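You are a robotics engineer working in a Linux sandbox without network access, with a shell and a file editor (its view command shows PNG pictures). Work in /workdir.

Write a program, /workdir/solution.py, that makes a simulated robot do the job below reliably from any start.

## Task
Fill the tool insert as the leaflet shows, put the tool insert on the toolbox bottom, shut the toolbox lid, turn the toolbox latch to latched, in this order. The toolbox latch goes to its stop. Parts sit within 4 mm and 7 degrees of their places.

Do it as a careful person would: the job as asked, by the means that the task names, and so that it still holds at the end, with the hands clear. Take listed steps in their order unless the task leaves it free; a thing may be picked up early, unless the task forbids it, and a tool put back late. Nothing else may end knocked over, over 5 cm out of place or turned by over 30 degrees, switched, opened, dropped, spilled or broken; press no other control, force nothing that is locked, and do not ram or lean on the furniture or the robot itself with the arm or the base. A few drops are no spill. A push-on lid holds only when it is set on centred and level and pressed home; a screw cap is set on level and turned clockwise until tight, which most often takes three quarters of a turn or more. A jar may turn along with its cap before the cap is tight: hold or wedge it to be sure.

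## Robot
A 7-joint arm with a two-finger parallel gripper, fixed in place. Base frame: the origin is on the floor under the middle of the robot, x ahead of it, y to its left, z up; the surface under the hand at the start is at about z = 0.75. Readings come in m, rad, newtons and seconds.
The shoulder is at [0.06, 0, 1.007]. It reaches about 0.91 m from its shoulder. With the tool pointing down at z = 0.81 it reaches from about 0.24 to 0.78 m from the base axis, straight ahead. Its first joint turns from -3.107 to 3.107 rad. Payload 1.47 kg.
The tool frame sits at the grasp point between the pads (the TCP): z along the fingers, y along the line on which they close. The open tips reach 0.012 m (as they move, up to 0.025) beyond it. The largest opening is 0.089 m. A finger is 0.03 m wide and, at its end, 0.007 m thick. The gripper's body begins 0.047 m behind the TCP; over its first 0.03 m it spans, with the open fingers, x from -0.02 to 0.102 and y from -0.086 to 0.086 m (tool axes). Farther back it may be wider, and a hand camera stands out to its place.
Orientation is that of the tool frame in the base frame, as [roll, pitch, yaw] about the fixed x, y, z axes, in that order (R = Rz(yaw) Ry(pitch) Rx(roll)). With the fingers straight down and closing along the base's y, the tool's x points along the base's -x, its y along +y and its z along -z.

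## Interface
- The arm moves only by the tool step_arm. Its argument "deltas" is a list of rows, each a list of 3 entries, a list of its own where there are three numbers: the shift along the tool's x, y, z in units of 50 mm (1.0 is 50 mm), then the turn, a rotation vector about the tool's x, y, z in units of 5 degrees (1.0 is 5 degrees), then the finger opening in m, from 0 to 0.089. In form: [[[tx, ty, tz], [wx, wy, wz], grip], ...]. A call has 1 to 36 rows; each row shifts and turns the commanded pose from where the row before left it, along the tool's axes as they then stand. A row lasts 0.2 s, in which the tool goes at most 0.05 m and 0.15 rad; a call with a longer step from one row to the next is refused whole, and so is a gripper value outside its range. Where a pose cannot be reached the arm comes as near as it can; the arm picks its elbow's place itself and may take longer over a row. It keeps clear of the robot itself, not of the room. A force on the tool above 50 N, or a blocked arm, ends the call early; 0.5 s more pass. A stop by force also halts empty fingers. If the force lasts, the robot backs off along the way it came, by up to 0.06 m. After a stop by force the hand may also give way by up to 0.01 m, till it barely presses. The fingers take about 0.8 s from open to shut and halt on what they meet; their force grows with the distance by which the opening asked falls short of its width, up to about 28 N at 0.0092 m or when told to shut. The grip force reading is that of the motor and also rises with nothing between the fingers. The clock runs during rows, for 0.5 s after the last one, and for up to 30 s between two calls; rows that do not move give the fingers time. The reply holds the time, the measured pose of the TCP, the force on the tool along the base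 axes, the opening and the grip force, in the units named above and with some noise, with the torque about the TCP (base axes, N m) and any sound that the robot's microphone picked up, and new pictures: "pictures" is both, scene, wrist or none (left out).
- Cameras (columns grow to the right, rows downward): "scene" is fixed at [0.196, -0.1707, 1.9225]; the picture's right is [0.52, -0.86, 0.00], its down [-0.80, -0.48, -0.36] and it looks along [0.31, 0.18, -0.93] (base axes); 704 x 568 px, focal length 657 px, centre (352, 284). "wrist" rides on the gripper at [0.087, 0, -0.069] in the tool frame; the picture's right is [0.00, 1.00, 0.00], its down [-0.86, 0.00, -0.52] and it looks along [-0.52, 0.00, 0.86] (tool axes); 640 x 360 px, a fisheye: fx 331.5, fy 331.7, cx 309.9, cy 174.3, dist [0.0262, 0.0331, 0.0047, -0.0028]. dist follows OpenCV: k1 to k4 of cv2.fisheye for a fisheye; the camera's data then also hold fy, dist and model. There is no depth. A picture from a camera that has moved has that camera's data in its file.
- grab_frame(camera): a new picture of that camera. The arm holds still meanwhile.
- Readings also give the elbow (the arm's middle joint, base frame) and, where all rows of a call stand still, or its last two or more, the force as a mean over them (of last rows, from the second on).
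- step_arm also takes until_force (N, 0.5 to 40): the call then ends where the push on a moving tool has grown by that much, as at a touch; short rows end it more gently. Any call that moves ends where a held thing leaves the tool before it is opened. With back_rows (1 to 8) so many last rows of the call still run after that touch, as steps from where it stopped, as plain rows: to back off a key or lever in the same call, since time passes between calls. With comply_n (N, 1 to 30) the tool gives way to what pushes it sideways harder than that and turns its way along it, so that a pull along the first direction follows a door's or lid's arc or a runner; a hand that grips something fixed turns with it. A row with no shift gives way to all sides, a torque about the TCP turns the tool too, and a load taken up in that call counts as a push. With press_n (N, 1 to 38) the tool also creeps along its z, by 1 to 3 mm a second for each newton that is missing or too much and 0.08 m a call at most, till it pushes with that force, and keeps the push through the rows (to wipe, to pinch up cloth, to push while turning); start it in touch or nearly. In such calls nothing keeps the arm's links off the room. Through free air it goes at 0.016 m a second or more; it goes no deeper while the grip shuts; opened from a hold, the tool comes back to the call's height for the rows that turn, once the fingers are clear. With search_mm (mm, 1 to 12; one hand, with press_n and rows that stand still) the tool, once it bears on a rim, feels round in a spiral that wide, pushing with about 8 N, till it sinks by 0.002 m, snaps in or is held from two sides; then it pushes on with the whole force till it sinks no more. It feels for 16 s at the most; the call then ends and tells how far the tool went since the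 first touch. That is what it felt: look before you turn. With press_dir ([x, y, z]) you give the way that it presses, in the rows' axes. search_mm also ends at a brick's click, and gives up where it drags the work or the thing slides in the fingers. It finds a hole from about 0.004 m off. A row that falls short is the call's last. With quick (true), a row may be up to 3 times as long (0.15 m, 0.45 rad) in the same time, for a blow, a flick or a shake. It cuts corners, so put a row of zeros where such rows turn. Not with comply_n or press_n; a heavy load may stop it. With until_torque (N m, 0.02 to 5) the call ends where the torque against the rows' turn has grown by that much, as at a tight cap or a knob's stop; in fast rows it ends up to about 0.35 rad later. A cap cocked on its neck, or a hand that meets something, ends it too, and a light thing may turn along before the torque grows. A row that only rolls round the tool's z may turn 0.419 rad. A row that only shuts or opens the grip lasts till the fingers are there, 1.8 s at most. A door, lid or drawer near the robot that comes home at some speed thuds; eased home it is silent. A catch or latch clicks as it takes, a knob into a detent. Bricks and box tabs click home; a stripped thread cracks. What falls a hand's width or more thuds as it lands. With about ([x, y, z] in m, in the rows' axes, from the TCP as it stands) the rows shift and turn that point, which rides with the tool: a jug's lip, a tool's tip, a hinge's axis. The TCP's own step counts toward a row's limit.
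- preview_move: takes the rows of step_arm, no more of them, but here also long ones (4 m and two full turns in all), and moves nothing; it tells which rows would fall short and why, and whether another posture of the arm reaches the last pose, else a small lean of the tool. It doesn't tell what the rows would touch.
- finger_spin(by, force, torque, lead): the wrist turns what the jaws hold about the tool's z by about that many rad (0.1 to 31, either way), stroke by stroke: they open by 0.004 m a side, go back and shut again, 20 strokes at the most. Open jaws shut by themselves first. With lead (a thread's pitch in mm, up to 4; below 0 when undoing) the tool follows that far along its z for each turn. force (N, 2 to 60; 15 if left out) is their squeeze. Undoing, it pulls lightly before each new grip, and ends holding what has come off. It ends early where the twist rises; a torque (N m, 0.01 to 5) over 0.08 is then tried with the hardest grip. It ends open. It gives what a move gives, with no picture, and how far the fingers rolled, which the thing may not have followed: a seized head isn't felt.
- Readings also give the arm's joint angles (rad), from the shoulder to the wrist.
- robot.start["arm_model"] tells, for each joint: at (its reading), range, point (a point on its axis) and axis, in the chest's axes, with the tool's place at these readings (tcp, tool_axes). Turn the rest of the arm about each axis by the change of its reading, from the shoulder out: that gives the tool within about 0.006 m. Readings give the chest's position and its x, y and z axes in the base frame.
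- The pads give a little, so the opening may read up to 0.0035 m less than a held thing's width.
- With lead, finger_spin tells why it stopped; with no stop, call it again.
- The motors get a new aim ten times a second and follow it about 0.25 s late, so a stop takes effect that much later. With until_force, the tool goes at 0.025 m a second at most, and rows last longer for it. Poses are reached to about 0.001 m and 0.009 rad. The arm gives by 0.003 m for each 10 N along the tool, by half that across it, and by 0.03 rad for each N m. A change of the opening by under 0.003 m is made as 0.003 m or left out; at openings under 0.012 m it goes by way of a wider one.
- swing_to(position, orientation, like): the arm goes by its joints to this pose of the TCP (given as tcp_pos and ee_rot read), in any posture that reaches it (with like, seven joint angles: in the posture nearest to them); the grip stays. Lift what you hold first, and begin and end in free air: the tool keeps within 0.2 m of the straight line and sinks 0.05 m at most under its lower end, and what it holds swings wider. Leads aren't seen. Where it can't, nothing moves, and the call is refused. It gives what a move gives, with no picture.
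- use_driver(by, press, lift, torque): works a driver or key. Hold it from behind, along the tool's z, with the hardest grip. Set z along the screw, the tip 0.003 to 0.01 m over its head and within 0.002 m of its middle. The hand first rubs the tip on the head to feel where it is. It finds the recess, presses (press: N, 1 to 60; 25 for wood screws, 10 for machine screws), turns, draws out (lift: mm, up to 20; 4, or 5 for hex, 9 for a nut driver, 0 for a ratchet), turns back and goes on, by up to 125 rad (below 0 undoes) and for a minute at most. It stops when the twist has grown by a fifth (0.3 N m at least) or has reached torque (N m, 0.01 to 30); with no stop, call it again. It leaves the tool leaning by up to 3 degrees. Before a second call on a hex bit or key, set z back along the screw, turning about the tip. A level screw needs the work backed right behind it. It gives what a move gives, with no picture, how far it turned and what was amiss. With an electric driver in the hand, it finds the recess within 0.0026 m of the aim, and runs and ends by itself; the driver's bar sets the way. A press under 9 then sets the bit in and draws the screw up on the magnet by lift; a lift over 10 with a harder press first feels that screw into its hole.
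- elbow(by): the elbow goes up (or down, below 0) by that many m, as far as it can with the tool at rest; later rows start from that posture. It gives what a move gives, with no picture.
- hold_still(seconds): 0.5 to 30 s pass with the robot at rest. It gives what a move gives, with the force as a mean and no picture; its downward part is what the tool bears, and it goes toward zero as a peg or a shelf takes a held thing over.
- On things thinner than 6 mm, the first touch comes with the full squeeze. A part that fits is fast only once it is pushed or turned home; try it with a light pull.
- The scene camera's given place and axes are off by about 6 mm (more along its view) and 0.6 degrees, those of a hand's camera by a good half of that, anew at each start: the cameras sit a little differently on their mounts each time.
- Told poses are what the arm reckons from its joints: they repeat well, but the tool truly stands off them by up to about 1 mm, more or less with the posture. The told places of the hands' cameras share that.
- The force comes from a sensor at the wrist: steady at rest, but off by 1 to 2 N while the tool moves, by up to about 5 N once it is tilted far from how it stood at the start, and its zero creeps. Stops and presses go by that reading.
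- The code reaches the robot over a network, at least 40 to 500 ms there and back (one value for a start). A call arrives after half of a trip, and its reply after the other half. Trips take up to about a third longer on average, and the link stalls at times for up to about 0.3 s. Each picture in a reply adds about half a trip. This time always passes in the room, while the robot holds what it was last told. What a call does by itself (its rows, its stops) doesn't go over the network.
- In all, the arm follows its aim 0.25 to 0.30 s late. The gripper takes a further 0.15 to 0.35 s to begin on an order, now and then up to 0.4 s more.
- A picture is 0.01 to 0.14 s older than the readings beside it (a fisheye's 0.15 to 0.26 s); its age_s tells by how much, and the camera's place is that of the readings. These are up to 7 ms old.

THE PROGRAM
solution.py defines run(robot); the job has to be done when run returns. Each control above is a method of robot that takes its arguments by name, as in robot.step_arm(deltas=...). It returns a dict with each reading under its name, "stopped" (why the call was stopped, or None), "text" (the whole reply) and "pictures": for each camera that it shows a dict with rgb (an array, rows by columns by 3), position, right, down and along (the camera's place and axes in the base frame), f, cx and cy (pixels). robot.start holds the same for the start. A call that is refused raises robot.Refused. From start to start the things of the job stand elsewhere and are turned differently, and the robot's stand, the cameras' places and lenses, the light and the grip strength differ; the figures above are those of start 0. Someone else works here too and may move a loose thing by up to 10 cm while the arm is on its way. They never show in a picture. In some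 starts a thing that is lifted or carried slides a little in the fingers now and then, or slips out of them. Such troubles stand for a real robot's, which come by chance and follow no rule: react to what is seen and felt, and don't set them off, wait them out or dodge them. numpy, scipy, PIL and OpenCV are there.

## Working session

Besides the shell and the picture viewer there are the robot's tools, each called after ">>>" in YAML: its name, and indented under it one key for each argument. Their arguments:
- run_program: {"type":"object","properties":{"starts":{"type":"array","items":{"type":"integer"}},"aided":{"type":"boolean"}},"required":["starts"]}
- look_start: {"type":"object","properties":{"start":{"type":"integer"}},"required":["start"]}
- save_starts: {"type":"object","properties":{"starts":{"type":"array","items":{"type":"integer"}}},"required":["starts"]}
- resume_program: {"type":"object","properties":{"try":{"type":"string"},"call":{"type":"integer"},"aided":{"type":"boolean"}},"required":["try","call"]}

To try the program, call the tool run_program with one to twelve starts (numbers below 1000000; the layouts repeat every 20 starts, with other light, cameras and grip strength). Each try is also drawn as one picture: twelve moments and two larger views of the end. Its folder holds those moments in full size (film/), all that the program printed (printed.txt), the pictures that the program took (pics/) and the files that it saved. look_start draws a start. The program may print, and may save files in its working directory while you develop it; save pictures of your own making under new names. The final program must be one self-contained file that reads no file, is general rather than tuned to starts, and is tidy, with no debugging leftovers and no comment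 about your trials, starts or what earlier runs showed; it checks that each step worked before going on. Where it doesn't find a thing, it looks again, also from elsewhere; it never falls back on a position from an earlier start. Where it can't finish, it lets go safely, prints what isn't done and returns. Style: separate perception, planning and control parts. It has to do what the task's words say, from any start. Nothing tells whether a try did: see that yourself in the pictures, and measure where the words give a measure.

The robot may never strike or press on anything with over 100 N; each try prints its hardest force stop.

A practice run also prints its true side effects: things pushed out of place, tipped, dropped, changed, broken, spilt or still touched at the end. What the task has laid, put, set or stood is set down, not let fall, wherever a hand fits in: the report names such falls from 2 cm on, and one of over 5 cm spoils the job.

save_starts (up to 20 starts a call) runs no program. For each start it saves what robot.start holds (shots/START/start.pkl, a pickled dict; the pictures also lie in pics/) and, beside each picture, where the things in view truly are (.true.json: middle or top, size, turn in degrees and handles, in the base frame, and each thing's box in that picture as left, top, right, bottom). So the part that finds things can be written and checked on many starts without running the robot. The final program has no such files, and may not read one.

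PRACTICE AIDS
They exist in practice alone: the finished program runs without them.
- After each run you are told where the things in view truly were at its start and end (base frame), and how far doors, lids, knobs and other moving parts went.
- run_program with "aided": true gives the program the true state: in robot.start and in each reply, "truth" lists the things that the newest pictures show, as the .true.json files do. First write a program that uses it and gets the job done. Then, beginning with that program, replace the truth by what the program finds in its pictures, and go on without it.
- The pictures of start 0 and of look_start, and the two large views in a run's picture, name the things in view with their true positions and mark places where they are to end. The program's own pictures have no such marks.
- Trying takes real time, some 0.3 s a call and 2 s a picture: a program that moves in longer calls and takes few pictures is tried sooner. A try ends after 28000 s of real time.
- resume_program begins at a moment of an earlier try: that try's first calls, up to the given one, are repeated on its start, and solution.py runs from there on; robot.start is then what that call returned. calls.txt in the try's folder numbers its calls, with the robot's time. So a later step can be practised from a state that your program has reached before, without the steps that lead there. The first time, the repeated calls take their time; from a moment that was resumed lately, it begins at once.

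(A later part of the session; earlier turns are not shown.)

```bash
cd /workdir; cat src/c_planning.py
```

```text
# ======================================================================================
# Planning
# ======================================================================================

class Kinematics:
    """The arm's joints, from the model that the robot gives of itself."""
    LEVER = 150.0           # mm that count as much as one radian of the tool's turn
    STRAIGHT_ELBOW = 0.47

    def __init__(self, start):
        model = start["arm_model"]
        chest = frame(np.transpose(start["chest axes"]), 1000 * np.array(start["chest position"]))
        tool_axes = Rotation.from_matrix(np.transpose(model["tool_axes"])).as_matrix()
        self.given_at = np.array(model["at"])
        self.points = apply(chest, 1000 * np.array(model["point"]))
        self.axes = unit(np.array(model["axis"]) @ chest[:3, :3].T)
        self.tool = chest @ frame(tool_axes, 1000 * np.array(model["tcp"]))
        self.low, self.high = np.array(model["range"]).T
        self.low[3] = self.STRAIGHT_ELBOW
        self.shoulder = self.points[0]

    def forward(self, joints):
        """The tool's pose, and a point and the direction of each joint's axis."""
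        rotation, offset = np.eye(3), np.zeros(3)
        points, axes = [], []
        for point, axis, angle in zip(self.points, self.axes, joints - self.given_at):
            points.append(rotation @ point + offset)
            axes.append(rotation @ axis)
            rotation = rotation @ cv2.Rodrigues(axis * angle)[0]
            offset = points[-1] - rotation @ point
        return frame(rotation, offset) @ self.tool, np.array(points), np.array(axes)

    def _miss(self, joints, goal):
        tool, points, axes = self.forward(joints)
        miss = np.r_[goal[:3, 3] - tool[:3, 3], self.LEVER * turn_vector(goal[:3, :3] @ tool[:3, :3].T)]
        return miss, np.c_[np.cross(axes, tool[:3, 3] - points), self.LEVER * axes].T

    def bearing(self, point):
        return np.arctan2(point[1] - self.shoulder[1], point[0] - self.shoulder[0])

    def margin(self, joints):
        return min(np.min(joints - self.low), np.min(self.high - joints))

    def may_reach(self, goal):
        """A quick test that rules out goals far out of reach."""
        return norm(apply(goal, (0, 0, -247)) - self.shoulder) < 740

    def nearest(self, goal, joints, swivel):
        """Joints near the given ones that come closest to the goal, and by how much they miss it."""
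        joints = np.array(joints, float)
        for _ in range(40):
            miss, jacobian = self._miss(joints, goal)
            liked = np.clip(joints, self.low + 0.2, self.high - 0.2)
            weights = np.where(liked == joints, 0.0, 400.0)
            liked[2], weights[2] = swivel, 0.3
            step = np.linalg.solve(jacobian.T @ jacobian + np.diag(weights + 0.05),
                                   jacobian.T @ miss + weights * (liked - joints))
            joints += step * min(1.0, 0.35 / (np.abs(step).max() + 1e-9))
            if np.abs(step).max() < 1e-3:
                break
        return joints, norm(self._miss(joints, goal)[0])

    def solve(self, goal, swivel=0.0):
        """An elbow-up posture for the goal, clear of the joints' limits, or None."""
        bearing = self.bearing(goal[:3, 3])
        spin = wrap(bearing - np.arctan2(goal[0, 1], -goal[1, 1]))
        found = []
        for last in (spin, spin - np.copysign(2 * np.pi, spin)):
            if abs(last) < np.pi + 0.3:
                joints, miss = self.nearest(goal, (bearing, 0.5, swivel, 1.8, 0.0, 1.3, last), swivel)
                if miss < 0.5 and self.margin(joints) > 0.13 and abs(joints[2] - swivel) < 0.9:
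                    found.append(joints)
        return min(found, key=lambda joints: abs(joints[2] - swivel), default=None)

    def follow(self, joints, poses):
        """The postures that straight moves through these poses lead to, or None."""
        path = []
        for pose in poses:
            for _ in range(30):
                miss, jacobian = self._miss(joints, pose)
                if norm(miss) < 0.3:
                    break
                step = jacobian.T @ np.linalg.solve(jacobian @ jacobian.T + 25 * np.eye(6), miss)
                joints = joints + step * min(1.0, 0.1 / np.abs(step).max())
            if norm(miss) > 0.3 or self.margin(joints) < 0.05:
                return None
            path.append(joints)
        return path


def spheres_at(points, radius):
    return np.c_[points, np.broadcast_to(radius, len(points))]


def moved(pose, spheres):
    return spheres_at(apply(pose, spheres[:, :3]), spheres[:, 3])


def box_surface(bounds, spacing, faces=(0, 1, 2)):
    """Points on those of the box's faces that are square to these axes."""
    points = lattice(*(np.linspace(a, b, int(np.ceil((b - a) / spacing)) + 1) for a, b in bounds.T))
    return points[((points == bounds[0]) | (points == bounds[1]))[:, faces].any(axis=1)]


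def box_top(bounds, spacing):
    return box_surface(box(*bounds.T[:2], bounds[[1, 1], 2]), spacing)


@functools.cache
def spheres_of(thing):
    """Spheres that stand for the thing in its own frame; the large things are padded."""
    if thing.is_socket:
        ring = np.roll(circle(12), 1, axis=1) * (thing.width / 2 - 1)
        return spheres_at(np.vstack([ring + (x, 0, 0) for x in (-11.5, 0, 11.5)]), 1.0)
    if thing in SCREWDRIVERS:
        along = np.arange(thing.profile[0, 0] + 3, thing.profile[-1, 0], 4.0)
        return spheres_at(lattice(along, [0], [0]), thing.radius(along) + 0.3)
    if thing is INSERT:
        pegs = [(*socket.seat[:2, 3], PEG_HEIGHT - 2.5, 2.5) for socket in SOCKETS]
        points = np.vstack([box_top(b, 4.0) for b in INSERT_BOXES] + [box_top(PLATE, 6.0)])
        return np.vstack([spheres_at(points, 0.0), pegs])
    if thing is BOARD:
        return spheres_at(box_top(BOARD_SLAB + [[-3, -3, 0], [3, 3, 0]], 5.0), 0.0)
    if thing is LEAFLET:
        return spheres_at(apply(LEAFLET_LEAN, box_top(LEAFLET_CARD, 20.0)), 10.0)
    is_open = thing is OPEN_TOOLBOX
    points = [box_surface(BOX_BODY, 20.0, (0, 1)), apply(lid_pose(LID_OPEN * is_open), box_surface(LID_BODY, 20.0)),
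              box_surface(OPEN_TRAY if is_open else LATCH_SWEEP, 20.0)]
    return spheres_at(np.vstack(points), 10.0)


def box_distance(points, boxes):
    """Signed distances from each box to each point."""
    boxes = np.asarray(boxes)[:, None]
    beyond = np.maximum(boxes[:, :, 0] - points, points - boxes[:, :, 1])
    return norm(np.maximum(beyond, 0), axis=-1) + np.minimum(beyond.max(axis=-1), 0)


def hand_clearance(hand, gap, obstacles, within=45.0):
    """The least distance of the hand from the obstacles, up to `within`."""
    boxes = np.array(hand_boxes(gap))
    local = moved(inv(hand), obstacles)
    pad = within + local[:, 3:]
    local = local[((local[:, :3] > boxes.min(axis=(0, 1)) - pad) & (local[:, :3] < boxes.max(axis=(0, 1)) + pad)).all(1)]
    return (box_distance(local[:, :3], boxes) - local[:, 3]).min(initial=within)


def sphere_clearance(spheres, obstacles):
    distances = cdist(spheres[:, :3], obstacles[:, :3]) - spheres[:, 3:] - obstacles[:, 3]
    return min(distances.min(initial=np.inf), (spheres[:, 2] - spheres[:, 3]).min() - TABLE)


def lowest_point(hand, gap):
    return apply(hand, corners(hand_boxes(gap)))[:, 2].min()


class Scene(dict):
    """The pose at which each thing was last seen."""

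    def __init__(self):
        super().__init__()
        self.seated = set()         # the parts that ride in the insert
        self.free_spots = []

    def group(self, thing):
        return [thing, *self.seated] if thing is INSERT else [thing]

    def place(self, thing, pose):
        """Set the thing's pose, and move along what rides in it."""
        for rider in self.group(thing)[1:]:
            self[rider] = pose @ inv(self[thing]) @ self[rider]
        self[thing] = pose

    def known(self, *without):
        return [(thing, pose) for thing, pose in self.items() if thing not in without]

    def spheres(self, things):
        return np.vstack([np.zeros((0, 4))] + [moved(self[thing], spheres_of(thing)) for thing in things])

    def obstacles(self, without=None):
        return self.spheres([thing for thing in self if thing not in self.group(without)])


# ---- Ways to hold things and places to put them

HOVER = 70.0
OPEN_TO_TAKE = 9.0
OPEN_TO_LEAVE = 4.0
STRAIGHT_DOWN = np.array([(0, 0, HOVER), (0, 0, 25), (0, 0, 0)])
UNDER_THE_HANDLE = np.array([(-6, 0, HOVER), (-6, 0, 25), (-6, 0, 17), (0, 0, 13), (0, 0, 0)])
PAST_THE_TRAY = np.array([(-3.5, 0, 150), (-3.5, 0, 100), (-3.5, 0, 62), (0, 0, 46), (0, 0, 0)])


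@dataclass
class Errand:
    """A thing's way from where it is to one of several places."""
    thing: Thing
    holds: list             # (cost, the thing's pose in the hand)
    places: list            # (cost, the thing's pose on the carrier)
    carrier: Thing = None   # None for the table
    way_in: np.ndarray = None       # offsets from the place, along the carrier's axes, from the hover down


def hold(pose, point, hand, gap, depth):
    """How a thing at this pose lies in a hand, turned so, whose lowest corner is `depth` under the point."""
    hand = shift(*point) @ hand @ shift(z=-finger_tip(gap))
    return inv(shift(z=point[2] - depth - lowest_point(hand, gap)) @ hand) @ pose


def bite(part, held):
    """Over how many millimetres the pads reach past the axis where the part is thickest."""
    along = np.arange(*part.profile[[0, -1], 0])
    thick = along[part.radius(along) > part.profile[:, 1].max() - 0.4]
    x, _, z = apply(held, lattice(thick, [0], [0])).T
    return np.count_nonzero((np.abs(x) < 14) & (z < finger_tip(part.width) - 1.5))


def level_holds(part, pitches, slides):
    """Holds across a part that lies along the x axis."""
    pose, holds = frame(part.rests[-1][:3, :3]), []
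    depths = {min(8.0, part.width / 2 - spare) for spare in (2.0, 3.5)} | {3.5}
    for heading, pitch, slide, depth in itertools.product((0, np.pi), pitches, slides, depths):
        held = hold(pose, apply(pose, (part.grip_at + slide, 0, 0)), hand_pose(heading, pitch * DEG), part.width, depth)
        cost = abs(pitch / 10) ** 1.5 + (slide / 8) ** 2 + 2 * (max(depths) - depth) ** 0.5 + 0.5 * (heading == 0)
        if bite(part, held) >= 3:
            holds.append((cost + 8 / bite(part, held), held))
    return holds


def upright_holds(socket):
    pose = axis_pose((0, 0, 0), 0.0, np.pi / 2)
    return [((pitch / 10) ** 2 + (slide / 6) ** 2 + ((15 - depth) / 3.5) ** 2,
             hold(pose, (slide, 0, 12.5), hand_pose(0.0, pitch * DEG), socket.width, depth))
            for pitch, slide, depth in itertools.product((0, -10, 10, 20), (0, -6, 6, 10), (15.0, 11.0, 7.0))]


def tilting_holds(socket, hex_up):
    """Holds that leave the hand clear of the table with the socket lying, and standing hex end up or down."""
    pose = turn(z=0.0 if hex_up else np.pi)
    return [(cost, hold(pose, (slide, 0, 0), hand_pose(np.pi, pitch * DEG), socket.width, socket.width / 2 - 1.5))
            for cost, slide, pitch in ((0.0, -2.0, 63), (1.0, -0.7, 55))]


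def handle_holds():
    return [(abs(pitch) / 10, hold(np.eye(4), HANDLE.mean(axis=0), hand_pose(heading, pitch * DEG), INSERT.width, 12.0))
            for heading, pitch in itertools.product((np.pi / 2, -np.pi / 2), (0, -10, 10, 20))]


def pinched(held):
    """The pose that a part takes once the flat pads have drawn its axis into their middle plane."""
    axis = unit(held[:3, 0] * (1, 0, 1))
    side = np.array([0.0, -np.copysign(1.0, axis[0]), 0.0])
    return frame(np.c_[axis, side, np.cross(axis, side)], held[:3, 3] * (1, 0, 1))


def stances(thing, pose, rolls=(0,)):
    """The pose, turned about the thing's axis in the ways that leave it the same, with their costs."""
    if thing.is_socket and stands(pose):
        return [(0.0, pose @ turn(x=spin)) for spin in np.arange(0, 360, 15) * DEG]
    return [(3 * (roll / 10) ** 2, pose @ turn(x=roll * DEG)) for roll in rolls]


def seat_errand(part):
    holds = upright_holds(part) if part.is_socket else level_holds(part, (0, -10, 10, -20, 20, 30), (0, -8, 8))
    return Errand(part, holds, stances(part, part.seat), INSERT, UNDER_THE_HANDLE if part is TESTER else STRAIGHT_DOWN)


def stow_errand():
    places = [(0.0, shift(2.5, 0, BOX_FLOOR + PLATE_TOP) @ turn(z=side * np.pi / 2)) for side in (1, -1)]
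    return Errand(INSERT, handle_holds(), places, OPEN_TOOLBOX, PAST_THE_TRAY)


# ---- The hand's paths at the lid and the latch, in the toolbox's frame

OPEN_AT_TOOLBOX = 48.0


def on_lid_tab(angle):
    """The hand as it pinches the lid's tab; it pitches so as to stay clear of the lid and the table."""
    radius = np.interp(angle, (105 * DEG, LID_OPEN), (148.7, 149.5))
    pitch = np.interp(angle, (0, 65 * DEG, LID_OPEN), (80 * DEG, 100 * DEG, 45 * DEG))
    return shift(*apply(lid_pose(angle), (-radius, 0, 4.5))) @ hand_pose(0.0, pitch) @ shift(12.5, 0, -21.5)


def lid_arc():
    """The lid's way from open to shut; it is eased home."""
    return [on_lid_tab(angle * DEG) for angle in np.r_[np.arange(120, 5, -2.5), np.arange(5, -0.1, -0.5)]]


def drawn_back(hand):
    return hand @ shift(z=-40)


def latch_lift():
    """The pinch that swings the hanging latch out."""
    pinch = shift(*apply(turn(y=8 * DEG), (0, 0, -24))) @ hand_pose(0.0, 70 * DEG) @ shift(-4, 0, -18)
    return [shift(*LATCH_PIVOT) @ turn(y=angle * DEG) @ pinch for angle in range(0, 61, 3)]


def latch_push():
    """The path on which the shut fingers push the latch up from below."""
    return [shift(*LATCH_PIVOT) @ shift(x, 0, z) @ hand_pose(0.0, 70 * DEG) @ shift(-15.5, 0, -25)
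            for x, z in ((-55, -29), (-12, -29), (-13, -22), (-14, -15), (-17, -5), (-18, 4), (-55, -6))]


def latch_twist():
    """The pinch that twists the latch over its catch to its stop, without pushing the box."""
    pinch = shift(z=12) @ hand_pose(0.0, 4 * DEG) @ shift(-15.5, 0, -24.5)
    return [shift(*LATCH_PIVOT) @ turn(y=-angle * DEG) @ pinch for angle in range(47, -8, -2)]


class Planner:
    def __init__(self, kinematics, scene):
        self.kinematics = kinematics
        self.scene = scene
        self.times_chosen = collections.Counter()

    def arm_clearance(self, joints, obstacles):
        tool, points, _ = self.kinematics.forward(joints)
        wrist = apply(tool, lattice([0], [0], (-170, -210, -247)))
        return sphere_clearance(spheres_at(np.vstack([wrist, np.linspace(points[5], points[3], 9)]), 48.0), obstacles)

    def clearance(self, joints, gap, obstacles, load=None):
        """Least distance of the arm, the hand and what it holds from all else."""
        hand = self.kinematics.forward(joints)[0]
        least = min(hand_clearance(hand, gap, obstacles), lowest_point(hand, gap) - TABLE,
                    self.arm_clearance(joints, obstacles))
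        return least if load is None else min(least, sphere_clearance(moved(hand, load), obstacles))

    def posture(self, poses, obstacles, swivel=0.0):
        """Joints for the first pose from which straight moves lead through the others, or None."""
        joints = self.kinematics.solve(poses[0], swivel)
        path = None if joints is None else self.kinematics.follow(joints, poses)
        return joints if path is not None and all(self.arm_clearance(q, obstacles) > 5 for q in path) else None

    def easy_postures(self, poses, obstacles):
        """Postures for the first pose from which straight moves lead through the others, the easiest first."""
        rated = []
        for swivel in (0.0, 0.3, -0.3, 0.6, -0.6, 0.9, -0.9):
            joints = self.posture(poses, obstacles, swivel)
            if joints is not None:
                path = self.kinematics.follow(joints, poses)
                margin = min(0.45, *map(self.kinematics.margin, path))
                rated.append((0.02 * np.abs(np.diff(path, axis=0)).sum() + 0.05 * abs(swivel) - margin, joints))
        return [joints for _, joints in sorted(rated, key=lambda option: option[0])]

    def route(self, start, goal, gap, held=None):
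        """Postures to go through from start to goal, as low as is safe."""
        obstacles, load = self.scene.obstacles(without=held), None
        ends = [self.kinematics.forward(q)[0] for q in (start, goal)]
        if held is not None:
            load = moved(inv(ends[0]), self.scene.spheres(self.scene.group(held)))
            load = load[::len(load) // 250 + 1]
        at_ends = [self.clearance(q, gap, obstacles, load) for q in (start, goal)]

        def raised(joints, level):
            hand = self.kinematics.forward(joints)[0]
            inward = unit((self.kinematics.shoulder - hand[:3, 3]) * (1, 1, 0))
            for retreat in (0, 25, 50, 100) if level > hand[2, 3] + 5 else ():
                above = shift(*(retreat * inward + (level - hand[2, 3]) * UP)) @ hand
                found, miss = self.kinematics.nearest(above, joints, joints[2])
                if miss < 1 and self.kinematics.margin(found) > 0.1:
                    return found
            return joints

        def spare_room(postures):
            """Clearance beyond what is asked: 25 mm, less close to the two ends."""
            least = np.inf
            for a, b in zip(postures, postures[1:]):
                for joints in np.linspace(a, b, int(np.abs((b - a) * (8, 8, 5, 5, 3, 3, 2)).max() * 4) + 3)[1:]:
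                    hand = self.kinematics.forward(joints)[0]
                    asked = min(25.0, *(room - 3 + 0.15 * norm((hand - end)[:2, 3])
                                        for room, end in zip(at_ends, ends)))
                    least = min(least, self.clearance(joints, gap, obstacles, load) - asked)
                    if least < -20:
                        return least
            return least

        options = []
        for level in (0, 840, 870, 910, 960, 1020, 1080, 1150):
            postures = [start, raised(start, level), raised(goal, level), goal]
            postures = [start] + [b for a, b in zip(postures, postures[1:]) if a is not b]
            options.append((spare_room(postures), level, postures[1:]))
            if options[-1][0] >= 0:
                break
        return max(options, key=lambda option: option[:2])[2]

    def level_carry(self, start, postures, held):
        """The hand's poses on a route, set so that the thing held in this way stays level."""
        poses = []
        for a, b in zip([start, *postures], postures):
            for joints in np.linspace(a, b, int(np.abs(b - a).max() / 0.15) + 2)[1:]:
                poses.append(level_frame(self.kinematics.forward(joints)[0] @ held) @ inv(held))
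        return poses

    def viewpoint(self, target, distance, heading, pitches, gap, held=None, shunned=()):
        """A hand pose and posture from which the camera can safely look at the target, or None.

        It keeps near to the distance, the heading and the first pitches, and looks along none of the shunned ways.
        """
        obstacles, options = self.scene.obstacles(without=held), []
        for side, (rank, pitch), stretch in itertools.product(range(-160, 181, 20), enumerate(pitches), (1, 1.25, 1.5)):
            hand = hand_pose(heading + side * DEG, pitch * DEG)
            hand[:3, 3] = target - apply(hand, CAMERA_AT + stretch * distance * CAMERA_LOOKS)
            nearest = min((norm(way - hand[:3, :3] @ CAMERA_LOOKS) for way in shunned), default=1.0)
            if self.kinematics.may_reach(hand) and lowest_point(hand, gap) > TABLE + 35:
                options.append((abs(side) / 30 + 0.3 * rank + 8 * (stretch - 1) + 30 * max(0.0, 0.5 - nearest), hand))
        for _, hand in sorted(options, key=lambda option: option[0]):
            joints = self.posture([hand], obstacles) if hand_clearance(hand, gap, obstacles) > 20 else None
            if joints is not None:
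                return hand, joints
        return None

    def close_looks(self, thing):
        """The (target, distance, heading, pitches) of two views that together tell the thing's pose well."""
        pose = self.scene[thing]
        target, heading = pose[:3, 3], heading_of(pose)
        if thing is OPEN_TOOLBOX:
            return [(apply(pose, (45, 0, 115)), 290, heading, pitches) for pitches in ((31, 20, 45), (65, 55, 45))]
        if thing is SHUT_TOOLBOX:
            return [(apply(pose, (-40, 0, 100)), 280, heading, pitches) for pitches in ((45, 55, 31), (75, 65, 55))]
        if thing.is_socket and not stands(pose):
            return [(target, 160, heading + side, (-10, 0, 10)) for side in (0, np.pi)]
        if thing.is_socket or thing is BOARD:
            distance, pitches = (170, (5, 13, 57, 66)) if thing.is_socket else (210, (-5, 5, 15, 57))
            return [(target, distance, self.kinematics.bearing(target) + side * DEG, pitches) for side in (70, -70)]
        return [(target, 230 if thing is INSERT else 190, heading + side * DEG, (5, 15, 31, 57)) for side in (90, -90)]

    def looks_at_pegs(self):
        pose = self.scene[INSERT]
        return [(apply(pose, (84, 0, 15)), 200, heading_of(pose) + side * DEG, (0, 8, 15)) for side in (-45, 45)]

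    def carrier_pose(self, errand):
        return self.scene[errand.carrier] if errand.carrier else np.eye(4)

    def way_down(self, errand, hand):
        """The hand's poses from the hover down to this one, with the errand's thing in it."""
        return [shift(*self.carrier_pose(errand)[:3, :3] @ offset) @ hand for offset in errand.way_in]

    def way_to_place(self, errand, place, held):
        return self.way_down(errand, self.carrier_pose(errand) @ place @ inv(held))

    def way_to_grasp(self, errand, grasp):
        """The empty hand's poses from the hover down to this grasp, which is given in the thing's frame."""
        return [shift(z=height) @ self.scene[errand.thing] @ grasp for height in (errand.way_in[0, 2], 25, 0)]

    @staticmethod
    def _crowding(way, gap, obstacles, give):
        """The cost of coming down this way, by how little room it leaves."""
        room = np.inf if lowest_point(way[-1], gap) + give > TABLE + 1 else -np.inf
        for hand in way[::-1]:
            if room + give >= 0.3:
                room = min(room, hand_clearance(hand, gap, obstacles, within=3.5))
        return np.inf if room + give < 0.3 else 0.8 * (3.5 - room) ** 2

    def _cheapest(self, options, gap, obstacles, limit, give=0.0):
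        """Of the (cost, choice, way), the (cost with crowding, choice) that is least and in reach, or None."""
        rated = [(cost + self._crowding(way, gap, obstacles, give), cost, choice, way) for cost, choice, way in options
                 if cost < limit and self.kinematics.may_reach(way[-1])]
        best = None
        for at_least, cost, choice, way in sorted(rated, key=lambda option: option[0]):
            if at_least < limit:
                steps = np.concatenate([np.linspace(a, b, 8) for a, b in zip(way, way[1:])])
                cost += self._crowding(steps, gap, obstacles, give)
                if cost < limit and self.posture(way, obstacles) is not None:
                    best, limit = (cost, choice), cost - 0.05
        return best

    def place_for(self, errand, held, give=0.0, limit=np.inf):
        """The (cost, place) that suits a thing held so, or None. The fingers may nudge things by `give`."""
        options = [(cost, place, self.way_to_place(errand, place, held)) for cost, place in errand.places]
        thing = errand.thing
        return self._cheapest(options, thing.width + OPEN_TO_LEAVE, self.scene.obstacles(thing), limit, give)

    def grasp_for(self, errand):
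        """The best grasp, in the thing's frame, from which the errand can be done, or None.

        A hold gets dearer each time it is chosen, so that one that doesn't work isn't repeated for ever.
        """
        thing, best, least = errand.thing, None, np.inf
        pose, obstacles = self.scene[thing], self.scene.obstacles(thing)
        turns = stances(thing, pose, (0,) if thing is INSERT else (0, -5, 5, -10, 10, -15, 15))
        for cost, held in sorted(errand.holds, key=lambda option: option[0]):
            cost += 0.5 * self.times_chosen[held.tobytes()] ** 2
            grasps = [(extra, inv(pose) @ stance @ inv(held)) for extra, stance in turns]
            options = [(extra, grasp, self.way_to_grasp(errand, grasp)) for extra, grasp in grasps]
            take = self._cheapest(options, thing.width + OPEN_TO_TAKE, obstacles, least - cost)
            put = take and self.place_for(errand, held, limit=least - cost - take[0])
            if put:
                best, chosen, least = take[1], held, cost + take[0] + put[0]
        if best is not None:
            self.times_chosen[chosen.tobytes()] += 1
        return best

    def table_errand(self, part, holds, rests):
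        """To a free spot of the table, in one of these rests; a lying part lies square to the arm."""
        others = self.scene.obstacles(part)
        spots = [spot for spot in self.scene.free_spots if cdist([spot], others[:, :3]).min() > 95]
        places = []
        for spot, rest in itertools.product(sorted(spots, key=lambda spot: norm(spot - self.scene[part][:3, 3]))[:3], rests):
            for side in (1,) if stands(rest) else (1, -1):
                places += stances(part, shift(*spot[:2]) @ turn(z=self.kinematics.bearing(spot) + side * np.pi / 2) @ rest)
        return Errand(part, holds, places, None, STRAIGHT_DOWN)

    def errand_aside(self, part):
        """To a free spot of the table, as it stands or lies."""
        if not stands(self.scene[part]):
            return self.table_errand(part, level_holds(part, (0, -15, 15, 30), (0, -6, 6, -12, 12)), part.rests[-1:])
        flip = turn(z=np.pi * (rise_of(self.scene[part]) < 0))
        return self.table_errand(part, [(cost, held @ flip) for cost, held in upright_holds(part)], [part.rests[0] @ flip])

    def errands_for(self, part):
        """What may be done next to bring the part to its seat, in order of preference.

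        A socket has to be stood hex end up first. Failing all else, the part or its nearest neighbours are moved aside.
        """
        pose = self.scene[part]
        if not part.is_socket or rise_of(pose) > np.pi / 4:
            yield seat_errand(part)
        elif stands(pose):
            yield self.table_errand(part, tilting_holds(part, hex_up=False), part.rests[1:])
        else:
            yield self.table_errand(part, tilting_holds(part, hex_up=True), part.rests[:1])
        yield self.errand_aside(part)
        rooms = {other: cdist(self.scene.spheres([part])[:, :3], self.scene.spheres([other])[:, :3]).min()
                 for other in PARTS if other in self.scene and other is not part}
        yield from (self.errand_aside(other) for other in sorted(rooms, key=rooms.get) if rooms[other] < 35)
```

```bash
cd /workdir; cat src/b_perception.py
```

```text
# ======================================================================================
# Perception: a coarse search by colour, then a fit of the thing's outline to the edges
# ======================================================================================

class Camera:
    """What is learnt about the wrist camera: how it sits on its mount, and its colour cast."""

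    def __init__(self):
        self.mount = np.eye(4)
        self.gains = np.ones(3, np.float32)

    def balance(self, pictures):
        """Set the colour gains so that the table, which fills most of the pictures, looks like wood."""
        pixels = np.vstack([p["rgb"][::4, ::4].reshape(-1, 3) for p in pictures]) + 1.0
        pixels = pixels[pixels.sum(axis=1) > np.median(pixels.sum(axis=1)) * 0.8]
        gains = COLOURS["wood"] / np.median(pixels / pixels[:, 1:2], axis=0)
        self.gains = (gains / gains[1]).astype(np.float32)


def tint(rgb):
    """Two coordinates of colour that don't change with the light's strength, and the brightness."""
    axes = np.array([[0.707, -0.707, 0], [0.408, 0.408, -0.816], [0.333, 0.333, 0.333]], np.float32)
    return np.log(rgb + 0.04) @ axes.T


def between(values, low, high, soft):
    return np.clip(np.minimum(values - low, high - values) / soft + 0.5, 0, 1)


def colour_chance(tints, colour):
    """How well the tints suit this colour, which glare may pale and the wood around may bleed into."""
    hues, wood = tints[..., :2], tint(COLOURS["wood"])[:2]
    warmth = hues @ unit(wood)
    vividness = norm(hues - np.clip(warmth, 0, 0.4)[..., None] * unit(wood), axis=-1)
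    if colour in PLAIN_COLOURS:
        warm, bright, vivid = PLAIN_COLOURS[colour]
        return between(warmth, *warm, 0.05) * between(tints[..., 2], *bright, 0.3) * between(vividness, -1, vivid, 0.04)
    pure, near = tint(COLOURS[colour])[:2], 0.0
    for base in (0 * wood, 0.5 * wood, wood):
        share = np.clip((hues - base) @ (pure - base) / norm(pure - base) ** 2, 0, 1.7)
        off = norm(hues - base - share[..., None] * (pure - base), axis=-1)
        near = np.maximum(near, np.exp(-0.5 * (off / (0.025 + 0.08 * share * norm(pure))) ** 2))
    return near * between(vividness, 0.1, 9, 0.1)


class View:
    """A picture of the wrist camera, with the hand's pose and opening at that time."""

    def __init__(self, picture, camera, hand, gap):
        self.camera, self.hand = camera, hand
        self.fingers = Thing("fingers", blocks(*(b + [[-1, -0.6, 0], [1, 0.6, 1]] for b in finger_boxes(gap)[:6])))
        axes = Rotation.from_matrix(np.transpose([picture["right"], picture["down"], picture["along"]]))
        self.told = frame(axes.as_matrix(), 1000 * np.array(picture["position"]))
        self.focal = np.array([picture["f"], picture.get("fy", picture["f"])])
        self.centre = np.array([picture["cx"], picture["cy"]])
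        self.distortion = np.r_[1.0, picture["dist"]]
        image = cv2.GaussianBlur(picture["rgb"].astype(np.float32), (0, 0), 0.7) * camera.gains
        self.image = image * float(COLOURS["wood"][1] / np.percentile(image[::4, ::4, 1], 65))
        self.size = np.array(image.shape[1::-1])
        self._chances = {}

    @property
    def pose(self):
        return self.told @ self.camera.mount

    @property
    def eye(self):
        return self.pose[:3, 3]

    @property
    def way(self):
        return self.pose[:3, 2]

    def project(self, points):
        local = apply(inv(self.pose), points)
        off_axis = np.hypot(local[..., :1], local[..., 1:2]) + 1e-9
        angle = np.arctan2(off_axis, local[..., 2:])
        bent = angle * np.polyval(self.distortion[::-1], np.minimum(angle, 1.3) ** 2)
        return self.centre + self.focal * local[..., :2] * bent / off_axis

    def sample(self, pixels, image=None):
        image = self.image if image is None else image
        return cv2.remap(image, pixels.astype(np.float32), None, cv2.INTER_LINEAR)

    def chance(self, colour):
        """For each pixel, the chance that it has this colour."""
        if colour not in self._chances:
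            self._chances[colour] = colour_chance(tint(self.image), colour).astype(np.float32)
        return self._chances[colour]

    def shows(self, points, known=()):
        """Which points lie in the picture, and behind neither the fingers nor the known (thing, pose)."""
        pixels = self.project(points)
        seen = ((pixels > 5) & (pixels < self.size - 6)).all(axis=-1)
        for thing, pose in [(self.fingers, self.hand), *known]:
            seen[seen] = ~hides(thing, apply(inv(pose), points[seen]), apply(inv(pose), self.eye))
        return seen

    def uncovered(self, known=()):
        """A picture that is 0 where the fingers or the known (thing, pose) stand up from the table, else 1."""
        mask = np.ones(self.image.shape[:2], np.float32)
        for thing, pose in [(self.fingers, self.hand), *known]:
            for piece in thing.pieces:
                points = apply(pose, silhouette(piece, apply(inv(pose), self.eye), 0.02)[0])
                points = points[apply(inv(self.pose), points)[:, 2] > 0]
                if len(points) > 2 and points[:, 2].max() > TABLE + BOARD_TOP + 1:
                    cv2.fillPoly(mask, [self.project(points).round().astype(np.int32)], 0.0)
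        return mask


def hides(thing, points, eye):
    """Which points the thing hides from the eye; all in the thing's frame."""
    rays = unit(eye - points)
    centre = thing.vertices.mean(axis=0)
    hidden = norm(np.cross(centre - points, rays), axis=1) < norm(thing.vertices - centre, axis=1).max()
    if hidden.any():
        hidden[hidden] = np.any([piece.crossing(points[hidden], rays[hidden]) > 1.0 for piece in thing.pieces], axis=0)
    return hidden


def silhouette(piece, eye, spacing):
    """Points on the piece's contour at about this angle apart, its direction there, and the way out."""
    rays = piece.vertices - eye
    ahead = unit(unit(rays).mean(axis=0))
    right = unit(np.cross(ahead, (0.36, 0.48, 0.8)))
    flat = rays @ np.c_[right, np.cross(ahead, right)] / np.maximum(rays @ ahead, 1e-3)[:, None]
    ring = cv2.convexHull(flat.astype(np.float32), returnPoints=False)[:, 0]
    ring = np.r_[ring, ring[0]]
    walked = np.r_[0, np.cumsum(norm(np.diff(unit(rays[ring]), axis=0), axis=1))]
    count = int(walked[-1] / spacing) + 4
    side, share = np.divmod(np.interp((np.arange(count) + 0.5) * walked[-1] / count, walked, range(len(ring))), 1)
    starts, ways = piece.vertices[ring[side.astype(int)]], np.diff(piece.vertices[ring], axis=0)[side.astype(int)]
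    points = starts + share[:, None] * ways
    return points, unit(ways), unit(np.cross(ways, points - eye))


def outline_of(thing, eye):
    """The edges that the thing shows to an eye in its frame.

    Each sample holds a point, the edge's direction, the way out, and the colour inside the edge.
    """
    spacing = np.clip(np.ptp(thing.vertices, axis=0).max() / norm(eye) / 30, 0.006, 0.016)
    edges = [(piece.colour, *silhouette(piece, eye, spacing)) for piece in thing.pieces if piece.colour]
    contours = sum(len(edge[1]) for edge in edges)
    outline = np.vstack([np.stack(np.broadcast_arrays(*edge, COLOURS[colour]), axis=1)
                         for colour, *edge in [*edges, *thing.marks]])
    beside = outline[:, 0] + 0.25 * outline[:, 2]
    rays = unit(eye - beside)
    keep = np.ones(len(outline), bool)
    for piece in thing.pieces:
        depth = piece.crossing(beside, rays)
        keep &= depth < 1.0
        if piece.colour:
            seam = np.isfinite(depth) & (outline[:, 3] == COLOURS[piece.colour]).all(axis=1)
            keep[:contours] &= ~seam[:contours]
    return outline[keep]


def visible_outline(thing, pose, view, known):
    outline = outline_of(thing, apply(inv(pose), view.eye))
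    outline[:, :3] = outline[:, :3] @ pose[:3, :3].T
    outline[:, 0] += pose[:3, 3]
    return outline[view.shows(outline[:, 0], known)]


def find_edges(view, outline, reach):
    """Search across each sample for the step from its colour to the background.

    Returns the normals in the picture, the distances to the steps in pixels, and which were found.
    """
    points, tangents, outward, colours = outline.transpose(1, 0, 2)
    pixels = view.project(points)
    along = unit(view.project(points + 0.1 * tangents) - pixels)
    normals = along[:, ::-1] * (1, -1)
    normals *= np.sign(np.sum(normals * (view.project(points + 0.1 * outward) - pixels), axis=1))[:, None]
    steps = np.arange(-reach - 1, reach + 1.01, 0.5)
    lines = pixels[:, None] + steps[:, None] * normals[:, None]
    profiles = np.mean([view.sample(np.clip(lines + side * along[:, None], 0, view.size - 1))
                        for side in (-1, 0, 1)], axis=0)
    inside, background = profiles[:, max(0, len(steps) // 2 - 5)], profiles[:, -1]
    lighting = inside.sum(axis=1, keepdims=True) / (colours.sum(axis=1, keepdims=True) + 1e-6)
    lit = colours * np.where(np.ptp(colours, axis=1, keepdims=True) > 0.12, lighting, 1.0)
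    hue = lit - unit(background) * np.sum(lit * unit(background), axis=1, keepdims=True)
    contrast = unit(0.75 * hue + 0.25 * (lit - background))
    drops = profiles[:, :-2] - profiles[:, 2:]
    strength = np.where(colours.any(axis=1)[:, None], np.einsum("nsc,nc->ns", drops, contrast),
                        0.6 * norm(drops, axis=2))
    strength /= profiles.mean(axis=(1, 2))[:, None] + 0.05
    before, here, after = strength[:, :-2], strength[:, 1:-1], strength[:, 2:]
    peaks = np.where((here > before) & (here >= after), here, 0) * np.exp(-(steps[2:-2] / reach) ** 2)
    best = np.arange(len(peaks)), peaks.argmax(axis=1)
    bend = np.minimum(before[best] - 2 * here[best] + after[best], -1e-9)
    offsets = steps[2:-2][best[1]] + 0.25 * np.clip((before[best] - after[best]) / bend, -2, 2)
    return normals, offsets, peaks[best] > 0.035


@dataclass
class Fit:
    pose: np.ndarray
    support: list           # for each view, the share of the visible outline that lies on edges
    strain: float           # how far the views disagree, in units of the arm's usual error
    colour: float = 0.0     # how much of the thing shows its colours
    aloft: bool = False     # whether it rests on something other than an open surface

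    @property
    def score(self):
        return np.mean(self.support) + 0.3 * self.colour - 0.05 * self.strain - 0.08 * self.aloft


def twist_rows(gradients, points, pose):
    """How the distances in the picture change with a small shift and turn of this frame."""
    gradients = gradients @ pose[:3, :3]
    return np.c_[gradients, np.cross(apply(inv(pose), points), gradients)]


def fit_outline(thing, guess, views, leeway, reach=8.0, known=(), axes=None, mount_leeway=(0,) * 6):
    """Move the thing from the guess until its outline lies on the edges of the views.

    `leeway` tells how far it may be expected to shift along and turn about the `axes`, by default level
    ones at its origin. With `mount_leeway`, the camera's mount is corrected along with it. Each of
    several views may also be a little off by itself, as the arm's poses are.
    """
    camera, pose = views[0].camera, guess
    axes = level_frame(guess) if axes is None else axes
    on_axes = inv(axes) @ guess
    slack = np.repeat([0.004 * norm(view.eye - guess[:3, 3]) * (len(views) > 1) for view in views], 3)
    stiffness = 1 / np.maximum(np.r_[leeway, mount_leeway, slack], 1e-6) ** 2
    moved, support = np.zeros(len(stiffness)), []
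    for reach in np.r_[np.geomspace(reach, 2.0, 6), 2.0, 2.0]:
        rows, misses, support = [np.zeros((0, len(moved)))], [np.zeros(0)], []
        for view, offset, own in zip(views, moved[12:].reshape(-1, 3), np.eye(len(views))):
            outline = visible_outline(thing, shift(*offset) @ pose, view, known)
            if len(outline) < 6:
                support.append(0.0)
                continue
            normals, offsets, found = find_edges(view, outline, reach)
            points = outline[found, 0]
            slopes = view.project(points + 0.1 * np.eye(3)[:, None]) - view.project(points)
            gradients = np.einsum("anp,np->na", slopes, normals[found]) / 0.1
            rows.append(np.c_[twist_rows(gradients, points, axes), -twist_rows(gradients, points, view.pose),
                              np.kron(own, gradients)])
            misses.append(offsets[found])
            support.append(np.mean(found & (np.abs(offsets) < 1.2)))
        rows, misses = np.vstack(rows), np.concatenate(misses)
        step = np.zeros(len(moved))
        for spread in np.geomspace(reach, max(0.4, reach / 5), 6):
            weights = 0.5 / (1 + ((misses - rows @ step) / spread) ** 2)
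            step = np.linalg.solve(rows.T * weights @ rows + np.diag(stiffness),
                                   rows.T @ (weights * misses) - stiffness * moved)
        moved += step
        axes = axes @ shift(*step[:3]) @ turn(*step[3:6])
        pose = axes @ on_axes
        camera.mount = camera.mount @ shift(*step[6:9]) @ turn(*step[9:12])
    return Fit(pose, support, norm((moved * stiffness ** 0.5)[12:].reshape(-1, 3), axis=1).max())


def colour_share(view, colour, points, known):
    """For each of the points that the view shows, the chance that it has this colour."""
    points = points[view.shows(points, known)]
    return colour_chance(tint(view.sample(view.project(points)[None])[0]), colour) if len(points) else np.zeros(0)


def showing(thing, pose, views, known):
    return [view for view in views if len(visible_outline(thing, pose, view, known)) >= 12]


def colour_match(thing, pose, views, known):
    """How much of the thing shows its colours; nothing for a socket that looks more like another one."""
    def share(probes):
        chances = np.concatenate([colour_share(view, colour, apply(pose, points), known)
                                  for view in views for colour, points in probes])
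        return chances.mean() if len(chances) else 0.0

    own = [(colour, points) for colour, weight, points in thing.probes if weight > 0 and colour != "wood"]
    if not thing.is_socket:
        return share(own)
    (colour, points), = own
    rival = max(share([(other, points)]) for other in SLEEVES if other not in (colour, "white"))
    return share(own) * (rival < (0.1 if colour == "white" else share(own)))


def track(thing, guess, views, leeway, reach=8.0, known=(), axes=None):
    """The thing's fit near the guess, or None if the views don't show it there."""
    views = showing(thing, guess, views, known)
    if not views:
        return None
    fit = fit_outline(thing, guess, views, leeway, reach, known, axes)
    fit.colour = colour_match(thing, fit.pose, views, known)
    return fit if min(fit.support) >= 0.5 and fit.strain < 2.5 else None


def search(thing, rest, views, area, cell, known=(), count=3):
    """The poses in this area, resting so, at which the thing's colours suit the views best, with their scores."""
    margin = int(max(norm(points, axis=1).max() for _, _, points in thing.probes) / cell) + 2
    xs, ys = (np.arange(low - margin * cell, high + margin * cell, cell) for low, high in area.T[:2])
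    ground = np.stack(np.broadcast_arrays(xs[:, None], ys, 0.0), axis=-1)
    masks = [view.uncovered(known) for view in views]
    pixels, maps, probes = {}, {}, []
    for colour, weight, points in thing.probes:
        for point in apply(rest, points):
            level = 4 * round(point[2] / 4)
            if level not in pixels:
                pixels[level] = [view.project(ground + level * UP).astype(np.float32) for view in views]
            if (colour, level) not in maps:
                seen = sum(view.sample(at, mask) for view, at, mask in zip(views, pixels[level], masks))
                votes = sum(view.sample(at, mask * view.chance(colour))
                            for view, at, mask in zip(views, pixels[level], masks))
                maps[colour, level] = (votes + 0.02) / (seen + 0.06)
            probes.append((maps[colour, level], weight, point))
    shape = len(xs) - 2 * margin, len(ys) - 2 * margin
    headings = [0.0] if rest[2, 0] > 0.9 else np.linspace(0, 2 * np.pi, min(max(4 * margin, 24), 120), endpoint=False)
    best, best_heading = np.full(shape, -np.inf, np.float32), np.zeros(shape)
    for heading in headings:
        score, spin = np.zeros(shape, np.float32), turn(z=heading)
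        for votes, weight, point in probes:
            i, j = margin + np.round(apply(spin, point)[:2] / cell).astype(int)
            score += np.float32(weight) * votes[i:i + shape[0], j:j + shape[1]]
        best_heading[score > best] = heading
        best = np.maximum(best, score)
    best = best / sum(max(weight, 0) for _, weight, _ in probes)
    found, gap = [], max(2, int(10 / cell), margin // 4)
    for _ in range(count):
        i, j = np.unravel_index(cv2.GaussianBlur(best, (0, 0), 0.6).argmax(), shape)
        found.append((best[i, j], shift(xs[margin + i], ys[margin + j]) @ turn(z=best_heading[i, j]) @ rest))
        best[max(i - gap, 0):i + gap, max(j - gap, 0):j + gap] = -1
    return found


def square_around(point, half):
    return np.array([point - half, point + half])


def end_for_end(part, pose):
    """The part turned round about the middle of its coloured stretch."""
    if part.is_socket:
        return pose @ turn(z=np.pi)
    middle = part.probes[0][2].mean(axis=0)
    turned = turn(z=np.pi) @ frame(pose[:3, :3])
    origin = apply(pose, middle) - apply(turned, middle)
    return shift(*origin[:2], pose[2, 3]) @ turned


def beyond(thing, point, known):
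    """How far the point lies outside the known thing's footprint; infinity if the thing isn't known."""
    return min(((np.abs(apply(inv(pose), point)) - thing.vertices.max(axis=0))[:2].max()
                for other, pose in known if other is thing), default=np.inf)


def grounds(point, known):
    """The heights of the open surfaces on which a part may rest at this point: the table and the board."""
    off_board, off_insert = beyond(BOARD, point, known), beyond(INSERT, point, known)
    return [ground for ground, here in ((0.0, off_board > -6), (BOARD_TOP, off_board < 6 or off_board == np.inf))
            if here and off_insert > 0]


def settle(part, fit, known):
    """Give the fit the height and tilt of the part's rest if it is near to one. Tells whether it is possible at all."""
    pose = fit.pose
    rest = part.rests[0 if stands(pose) else -1]
    rise, floors = rise_of(pose if stands(pose) else rest), grounds(pose[:3, 3], known)
    for ground in floors:
        if abs(rest[2, 3] + ground - pose[2, 3]) < 3 and abs(rise - rise_of(pose)) < 5 * DEG:
            fit.pose = axis_pose((*pose[:2, 3], rest[2, 3] + ground), heading_of(pose), rise)
            return True
    fit.aloft = True
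    return pose[2, 3] > rest[2, 3] + min(floors, default=PLATE_TOP) - 3


def wide_apart(views, point):
    """Whether the views look at the point from sides different enough to tell its height."""
    ways = unit([view.eye - point for view in views]).reshape(-1, 3)
    return (ways @ ways.T).min(initial=1.0) < np.cos(35 * DEG)


def best_aligned(thing, poses, shifts, views, known):
    """Of the poses, moved by any of the shifts, the one whose outline runs most along the views' edges."""
    scores = np.zeros((len(poses), len(shifts)))
    for (score, pose), view in itertools.product(zip(scores, poses), views):
        outline = visible_outline(thing, pose, view, known)
        if len(outline):
            along = unit(view.project(outline[:, 0] + 0.1 * outline[:, 1]) - view.project(outline[:, 0]))
            pixels = np.clip(view.project(outline[:, 0] + shifts[:, None]), 2, view.size - 3)
            across, lengthwise = (norm(view.sample(pixels + way) - view.sample(pixels - way), axis=2)
                                  for way in (along[:, ::-1] * (1, -1), along))
            score += np.tanh((across - lengthwise) / (0.15 * view.sample(pixels).mean(axis=2) + 0.01)).mean(axis=1)
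    pose, offset = np.unravel_index(scores.argmax(), scores.shape)
    return shift(*shifts[offset]) @ poses[pose]


def locate(thing, guess, views, known):
    """The fit of a thing that is at rest near the guess, or None."""
    views, lies, reach = showing(thing, guess, views, known), not stands(guess), 10
    if thing.is_socket:
        turned = [axis_pose(guess[:3, 3], heading_of(guess) + spin * DEG, rise_of(guess)) for spin in range(-30, 31, 15)]
        span = np.arange(-10, 10.1, 1.0)
        guess, reach = best_aligned(thing, turned if lies else [guess], lattice(span, span, [0]), views, known), 6
    in_depth = isinstance(thing, Part) and wide_apart(views, guess[:3, 3])
    fit = track(thing, guess, views, (8, 8, 6 * in_depth, 0, 0.1 * in_depth * lies, 0.3 * lies), reach, known)
    return fit if fit and (not in_depth or settle(thing, fit, known)) else None


def calibrate(camera, thing, guess, views):
    """Correct the camera's mount so that views from all sides agree on a thing. Returns its pose, or None."""
    span, turned = np.arange(-18, 18.1, 2.0), [guess @ turn(z=spin * DEG) for spin in (-4, -2, 0, 2, 4)]
    seen = {}
    for view in views:
        aligned = best_aligned(thing, turned, lattice(span, span, span[1::4]), [view], ())
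        fit = track(thing, aligned, [view], (4, 4, 6, 0, 0, 0.05))
        if fit and fit.support[0] > 0.7:
            seen[view] = fit.pose
    if len(seen) < 4:
        return None
    rows = np.vstack([np.c_[np.eye(3)[:, :2], -view.pose[:3, :3]] for view in seen])
    places = np.concatenate([pose[:3, 3] - guess[2, 3] * UP for pose in seen.values()])
    x, y, *offset = np.linalg.lstsq(rows, places, rcond=None)[0]
    before, camera.mount = camera.mount, camera.mount @ shift(*offset)
    pose = axis_pose((x, y, guess[2, 3]), heading_of(next(iter(seen.values()))))
    fit = fit_outline(thing, pose, list(seen), (4, 4, 0.1, 0, 0, 0.05), 6, mount_leeway=(4, 4, 4, 0.01, 0.01, 0.01))
    if min(fit.support) > 0.65 and fit.strain < 2.5:
        return fit.pose
    camera.mount = before
    return None


def track_in_hand(thing, pose, view, pads, known, resting):
    """The fit of a held thing, or None. A long one may sit askew between the pads; others slide and tip when lifted."""
    pads = pads @ turn(y=np.arctan2(-pads[2, 0], -pads[2, 2]))
    leeway = (0.7, 0.4, 0.3, 0.01, 0.01, 0.02) if resting else (0.3, 0.4, 0.6, 0.01, 0.02, 0.02)

    def fit_among(turns, slides):
        poses = [pads @ turn(*angles * DEG) @ inv(pads) @ pose for angles in turns]
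        guess = best_aligned(thing, poses, np.outer(slides, pads[:3, 2]), [view], known)
        return track(thing, guess, [view], leeway, 4, known, pads)

    fit, rival, lead = track(thing, pose, [view], leeway, 6, known, pads), None, 0.0
    in_sight = len(visible_outline(thing, pose, view, known)) > 0.6 * len(visible_outline(thing, pose, view, ()))
    if thing in SCREWDRIVERS:
        rival = fit_among(lattice([0], [0], np.arange(-3, 3.1, 0.5)), [0])
    elif in_sight and not resting:
        rival, lead = fit_among(lattice([0], np.arange(-30, 31, 3), [0]), np.arange(0, 15, 0.5)), 0.12
    return rival if rival and rival.support[0] > (fit.support[0] if fit else 0.45) + lead else fit


def track_in_seat(part, seat, views, known):
    """The fit of a part that is in or near its seat, or None."""
    in_depth, lies = wide_apart(showing(part, seat, views, known), seat[:3, 3]), not stands(seat)
    return track(part, seat, views, (3, 3, 4 if in_depth else 0.5, 0, 0.03 * lies, 0.03 * lies), 6, known)


def guesses_for(part, views, area, known):
    """The poses that the colours suggest most for each way and place to rest.

    On the insert, whose own colours are like the parts', they count only if the views can tell the height.
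    """
    on_insert = PLATE_TOP + 12 * (not part.is_socket)

    def may_rest(pose, ground):
        if ground == on_insert:
            return (beyond(INSERT, pose[:3, 3], known) < 30
                    and wide_apart(showing(part, pose, views, known), pose[:3, 3]))
        return ground in grounds(pose[:3, 3], known)

    for rest, ground in itertools.product(part.rests, (0.0, BOARD_TOP, on_insert)):
        found = search(part, shift(z=ground) @ rest, views, area, 2.0 if part.is_socket else 2.5, known, 8)
        for pose in [pose for score, pose in found if score > 0.15 and may_rest(pose, ground)][:3]:
            yield from (pose, end_for_end(part, pose))


def detect(thing, views, area, known):
    """The best fit of the thing anywhere in this area, or None."""
    if isinstance(thing, Part):
        guesses = guesses_for(thing, views, area, known)
    else:
        guesses = [pose for score, pose in search(thing, thing.rests[0], views, area, 5.0, known) if score > 0.15]
    fits = filter(None, [locate(thing, pose, views, known) for pose in guesses])
    return max((fit for fit in fits if np.mean(fit.support) > 0.62 and fit.colour > 0.2),
               key=lambda fit: fit.score, default=None)


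def hex_evidence(socket, pose, view):
    """How much better the hexagon than the square drive explains the opening in the socket's +x end."""
    span = np.arange(-9, 9.1, 0.4)
    face = lattice([0], span, span)
    face = face[norm(face, axis=1) < socket.width / 2 - 0.8]
    centres = lattice([12.7], *[np.arange(-1.5, 1.6, 0.5)] * 2)
    looks = tint(view.sample(view.project(apply(pose, centres[:, None] + face)))) * (1, 1, 0.2)
    looks -= looks.mean(axis=1, keepdims=True)
    looks /= norm(looks, axis=(1, 2), keepdims=True) + 1e-9

    def explained(sides, across):
        flats = np.roll(circle(8 * sides), 1, axis=1).reshape(sides, 8, 3)
        shapes = np.tanh((across / 2 - (flats @ face.T).max(axis=0)) / 0.7)
        return norm(unit(shapes - shapes.mean(axis=1, keepdims=True)) @ looks, axis=2).max()

    return explained(6, socket.width - 5) - explained(4, SQUARE_DRIVE)


def hex_first(socket, pose, views):
    """The socket's pose, turned round if the views show that its x axis points to the drive end."""
    ends, lead = (pose, end_for_end(socket, pose)), 0.0
    for (sign, end), view in itertools.product(zip((1, -1), ends), views):
        if unit(view.eye - end[:3, 3]) @ end[:3, 0] > 0.5 and view.shows(apply(end, [(12.5, 0, 0)]))[0]:
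            lead += sign * (hex_evidence(socket, end, view) + 0.12)
    return ends[int(lead < 0)]


def tab_is_covered(pose, views):
    """Whether the black latch hides the red tab of the toolbox at this pose."""
    chances = [colour_share(view, "lid", apply(pose, SHUT_TAB), ()) for view in views]
    return max((chance.mean() for chance in chances if len(chance)), default=1.0) < 0.25


def bare_table(views, spots):
    """Those of the spots round which the views show nothing but the table."""
    patch = np.vstack([radius * circle(12) for radius in (12, 30, 55, 85)])
    chances = [np.concatenate([colour_share(view, "wood", spot + patch, ()) for view in views]) for spot in spots]
    return [spot for spot, chance in zip(spots, chances) if len(chance) >= len(patch) and chance.mean() > 0.9]
```

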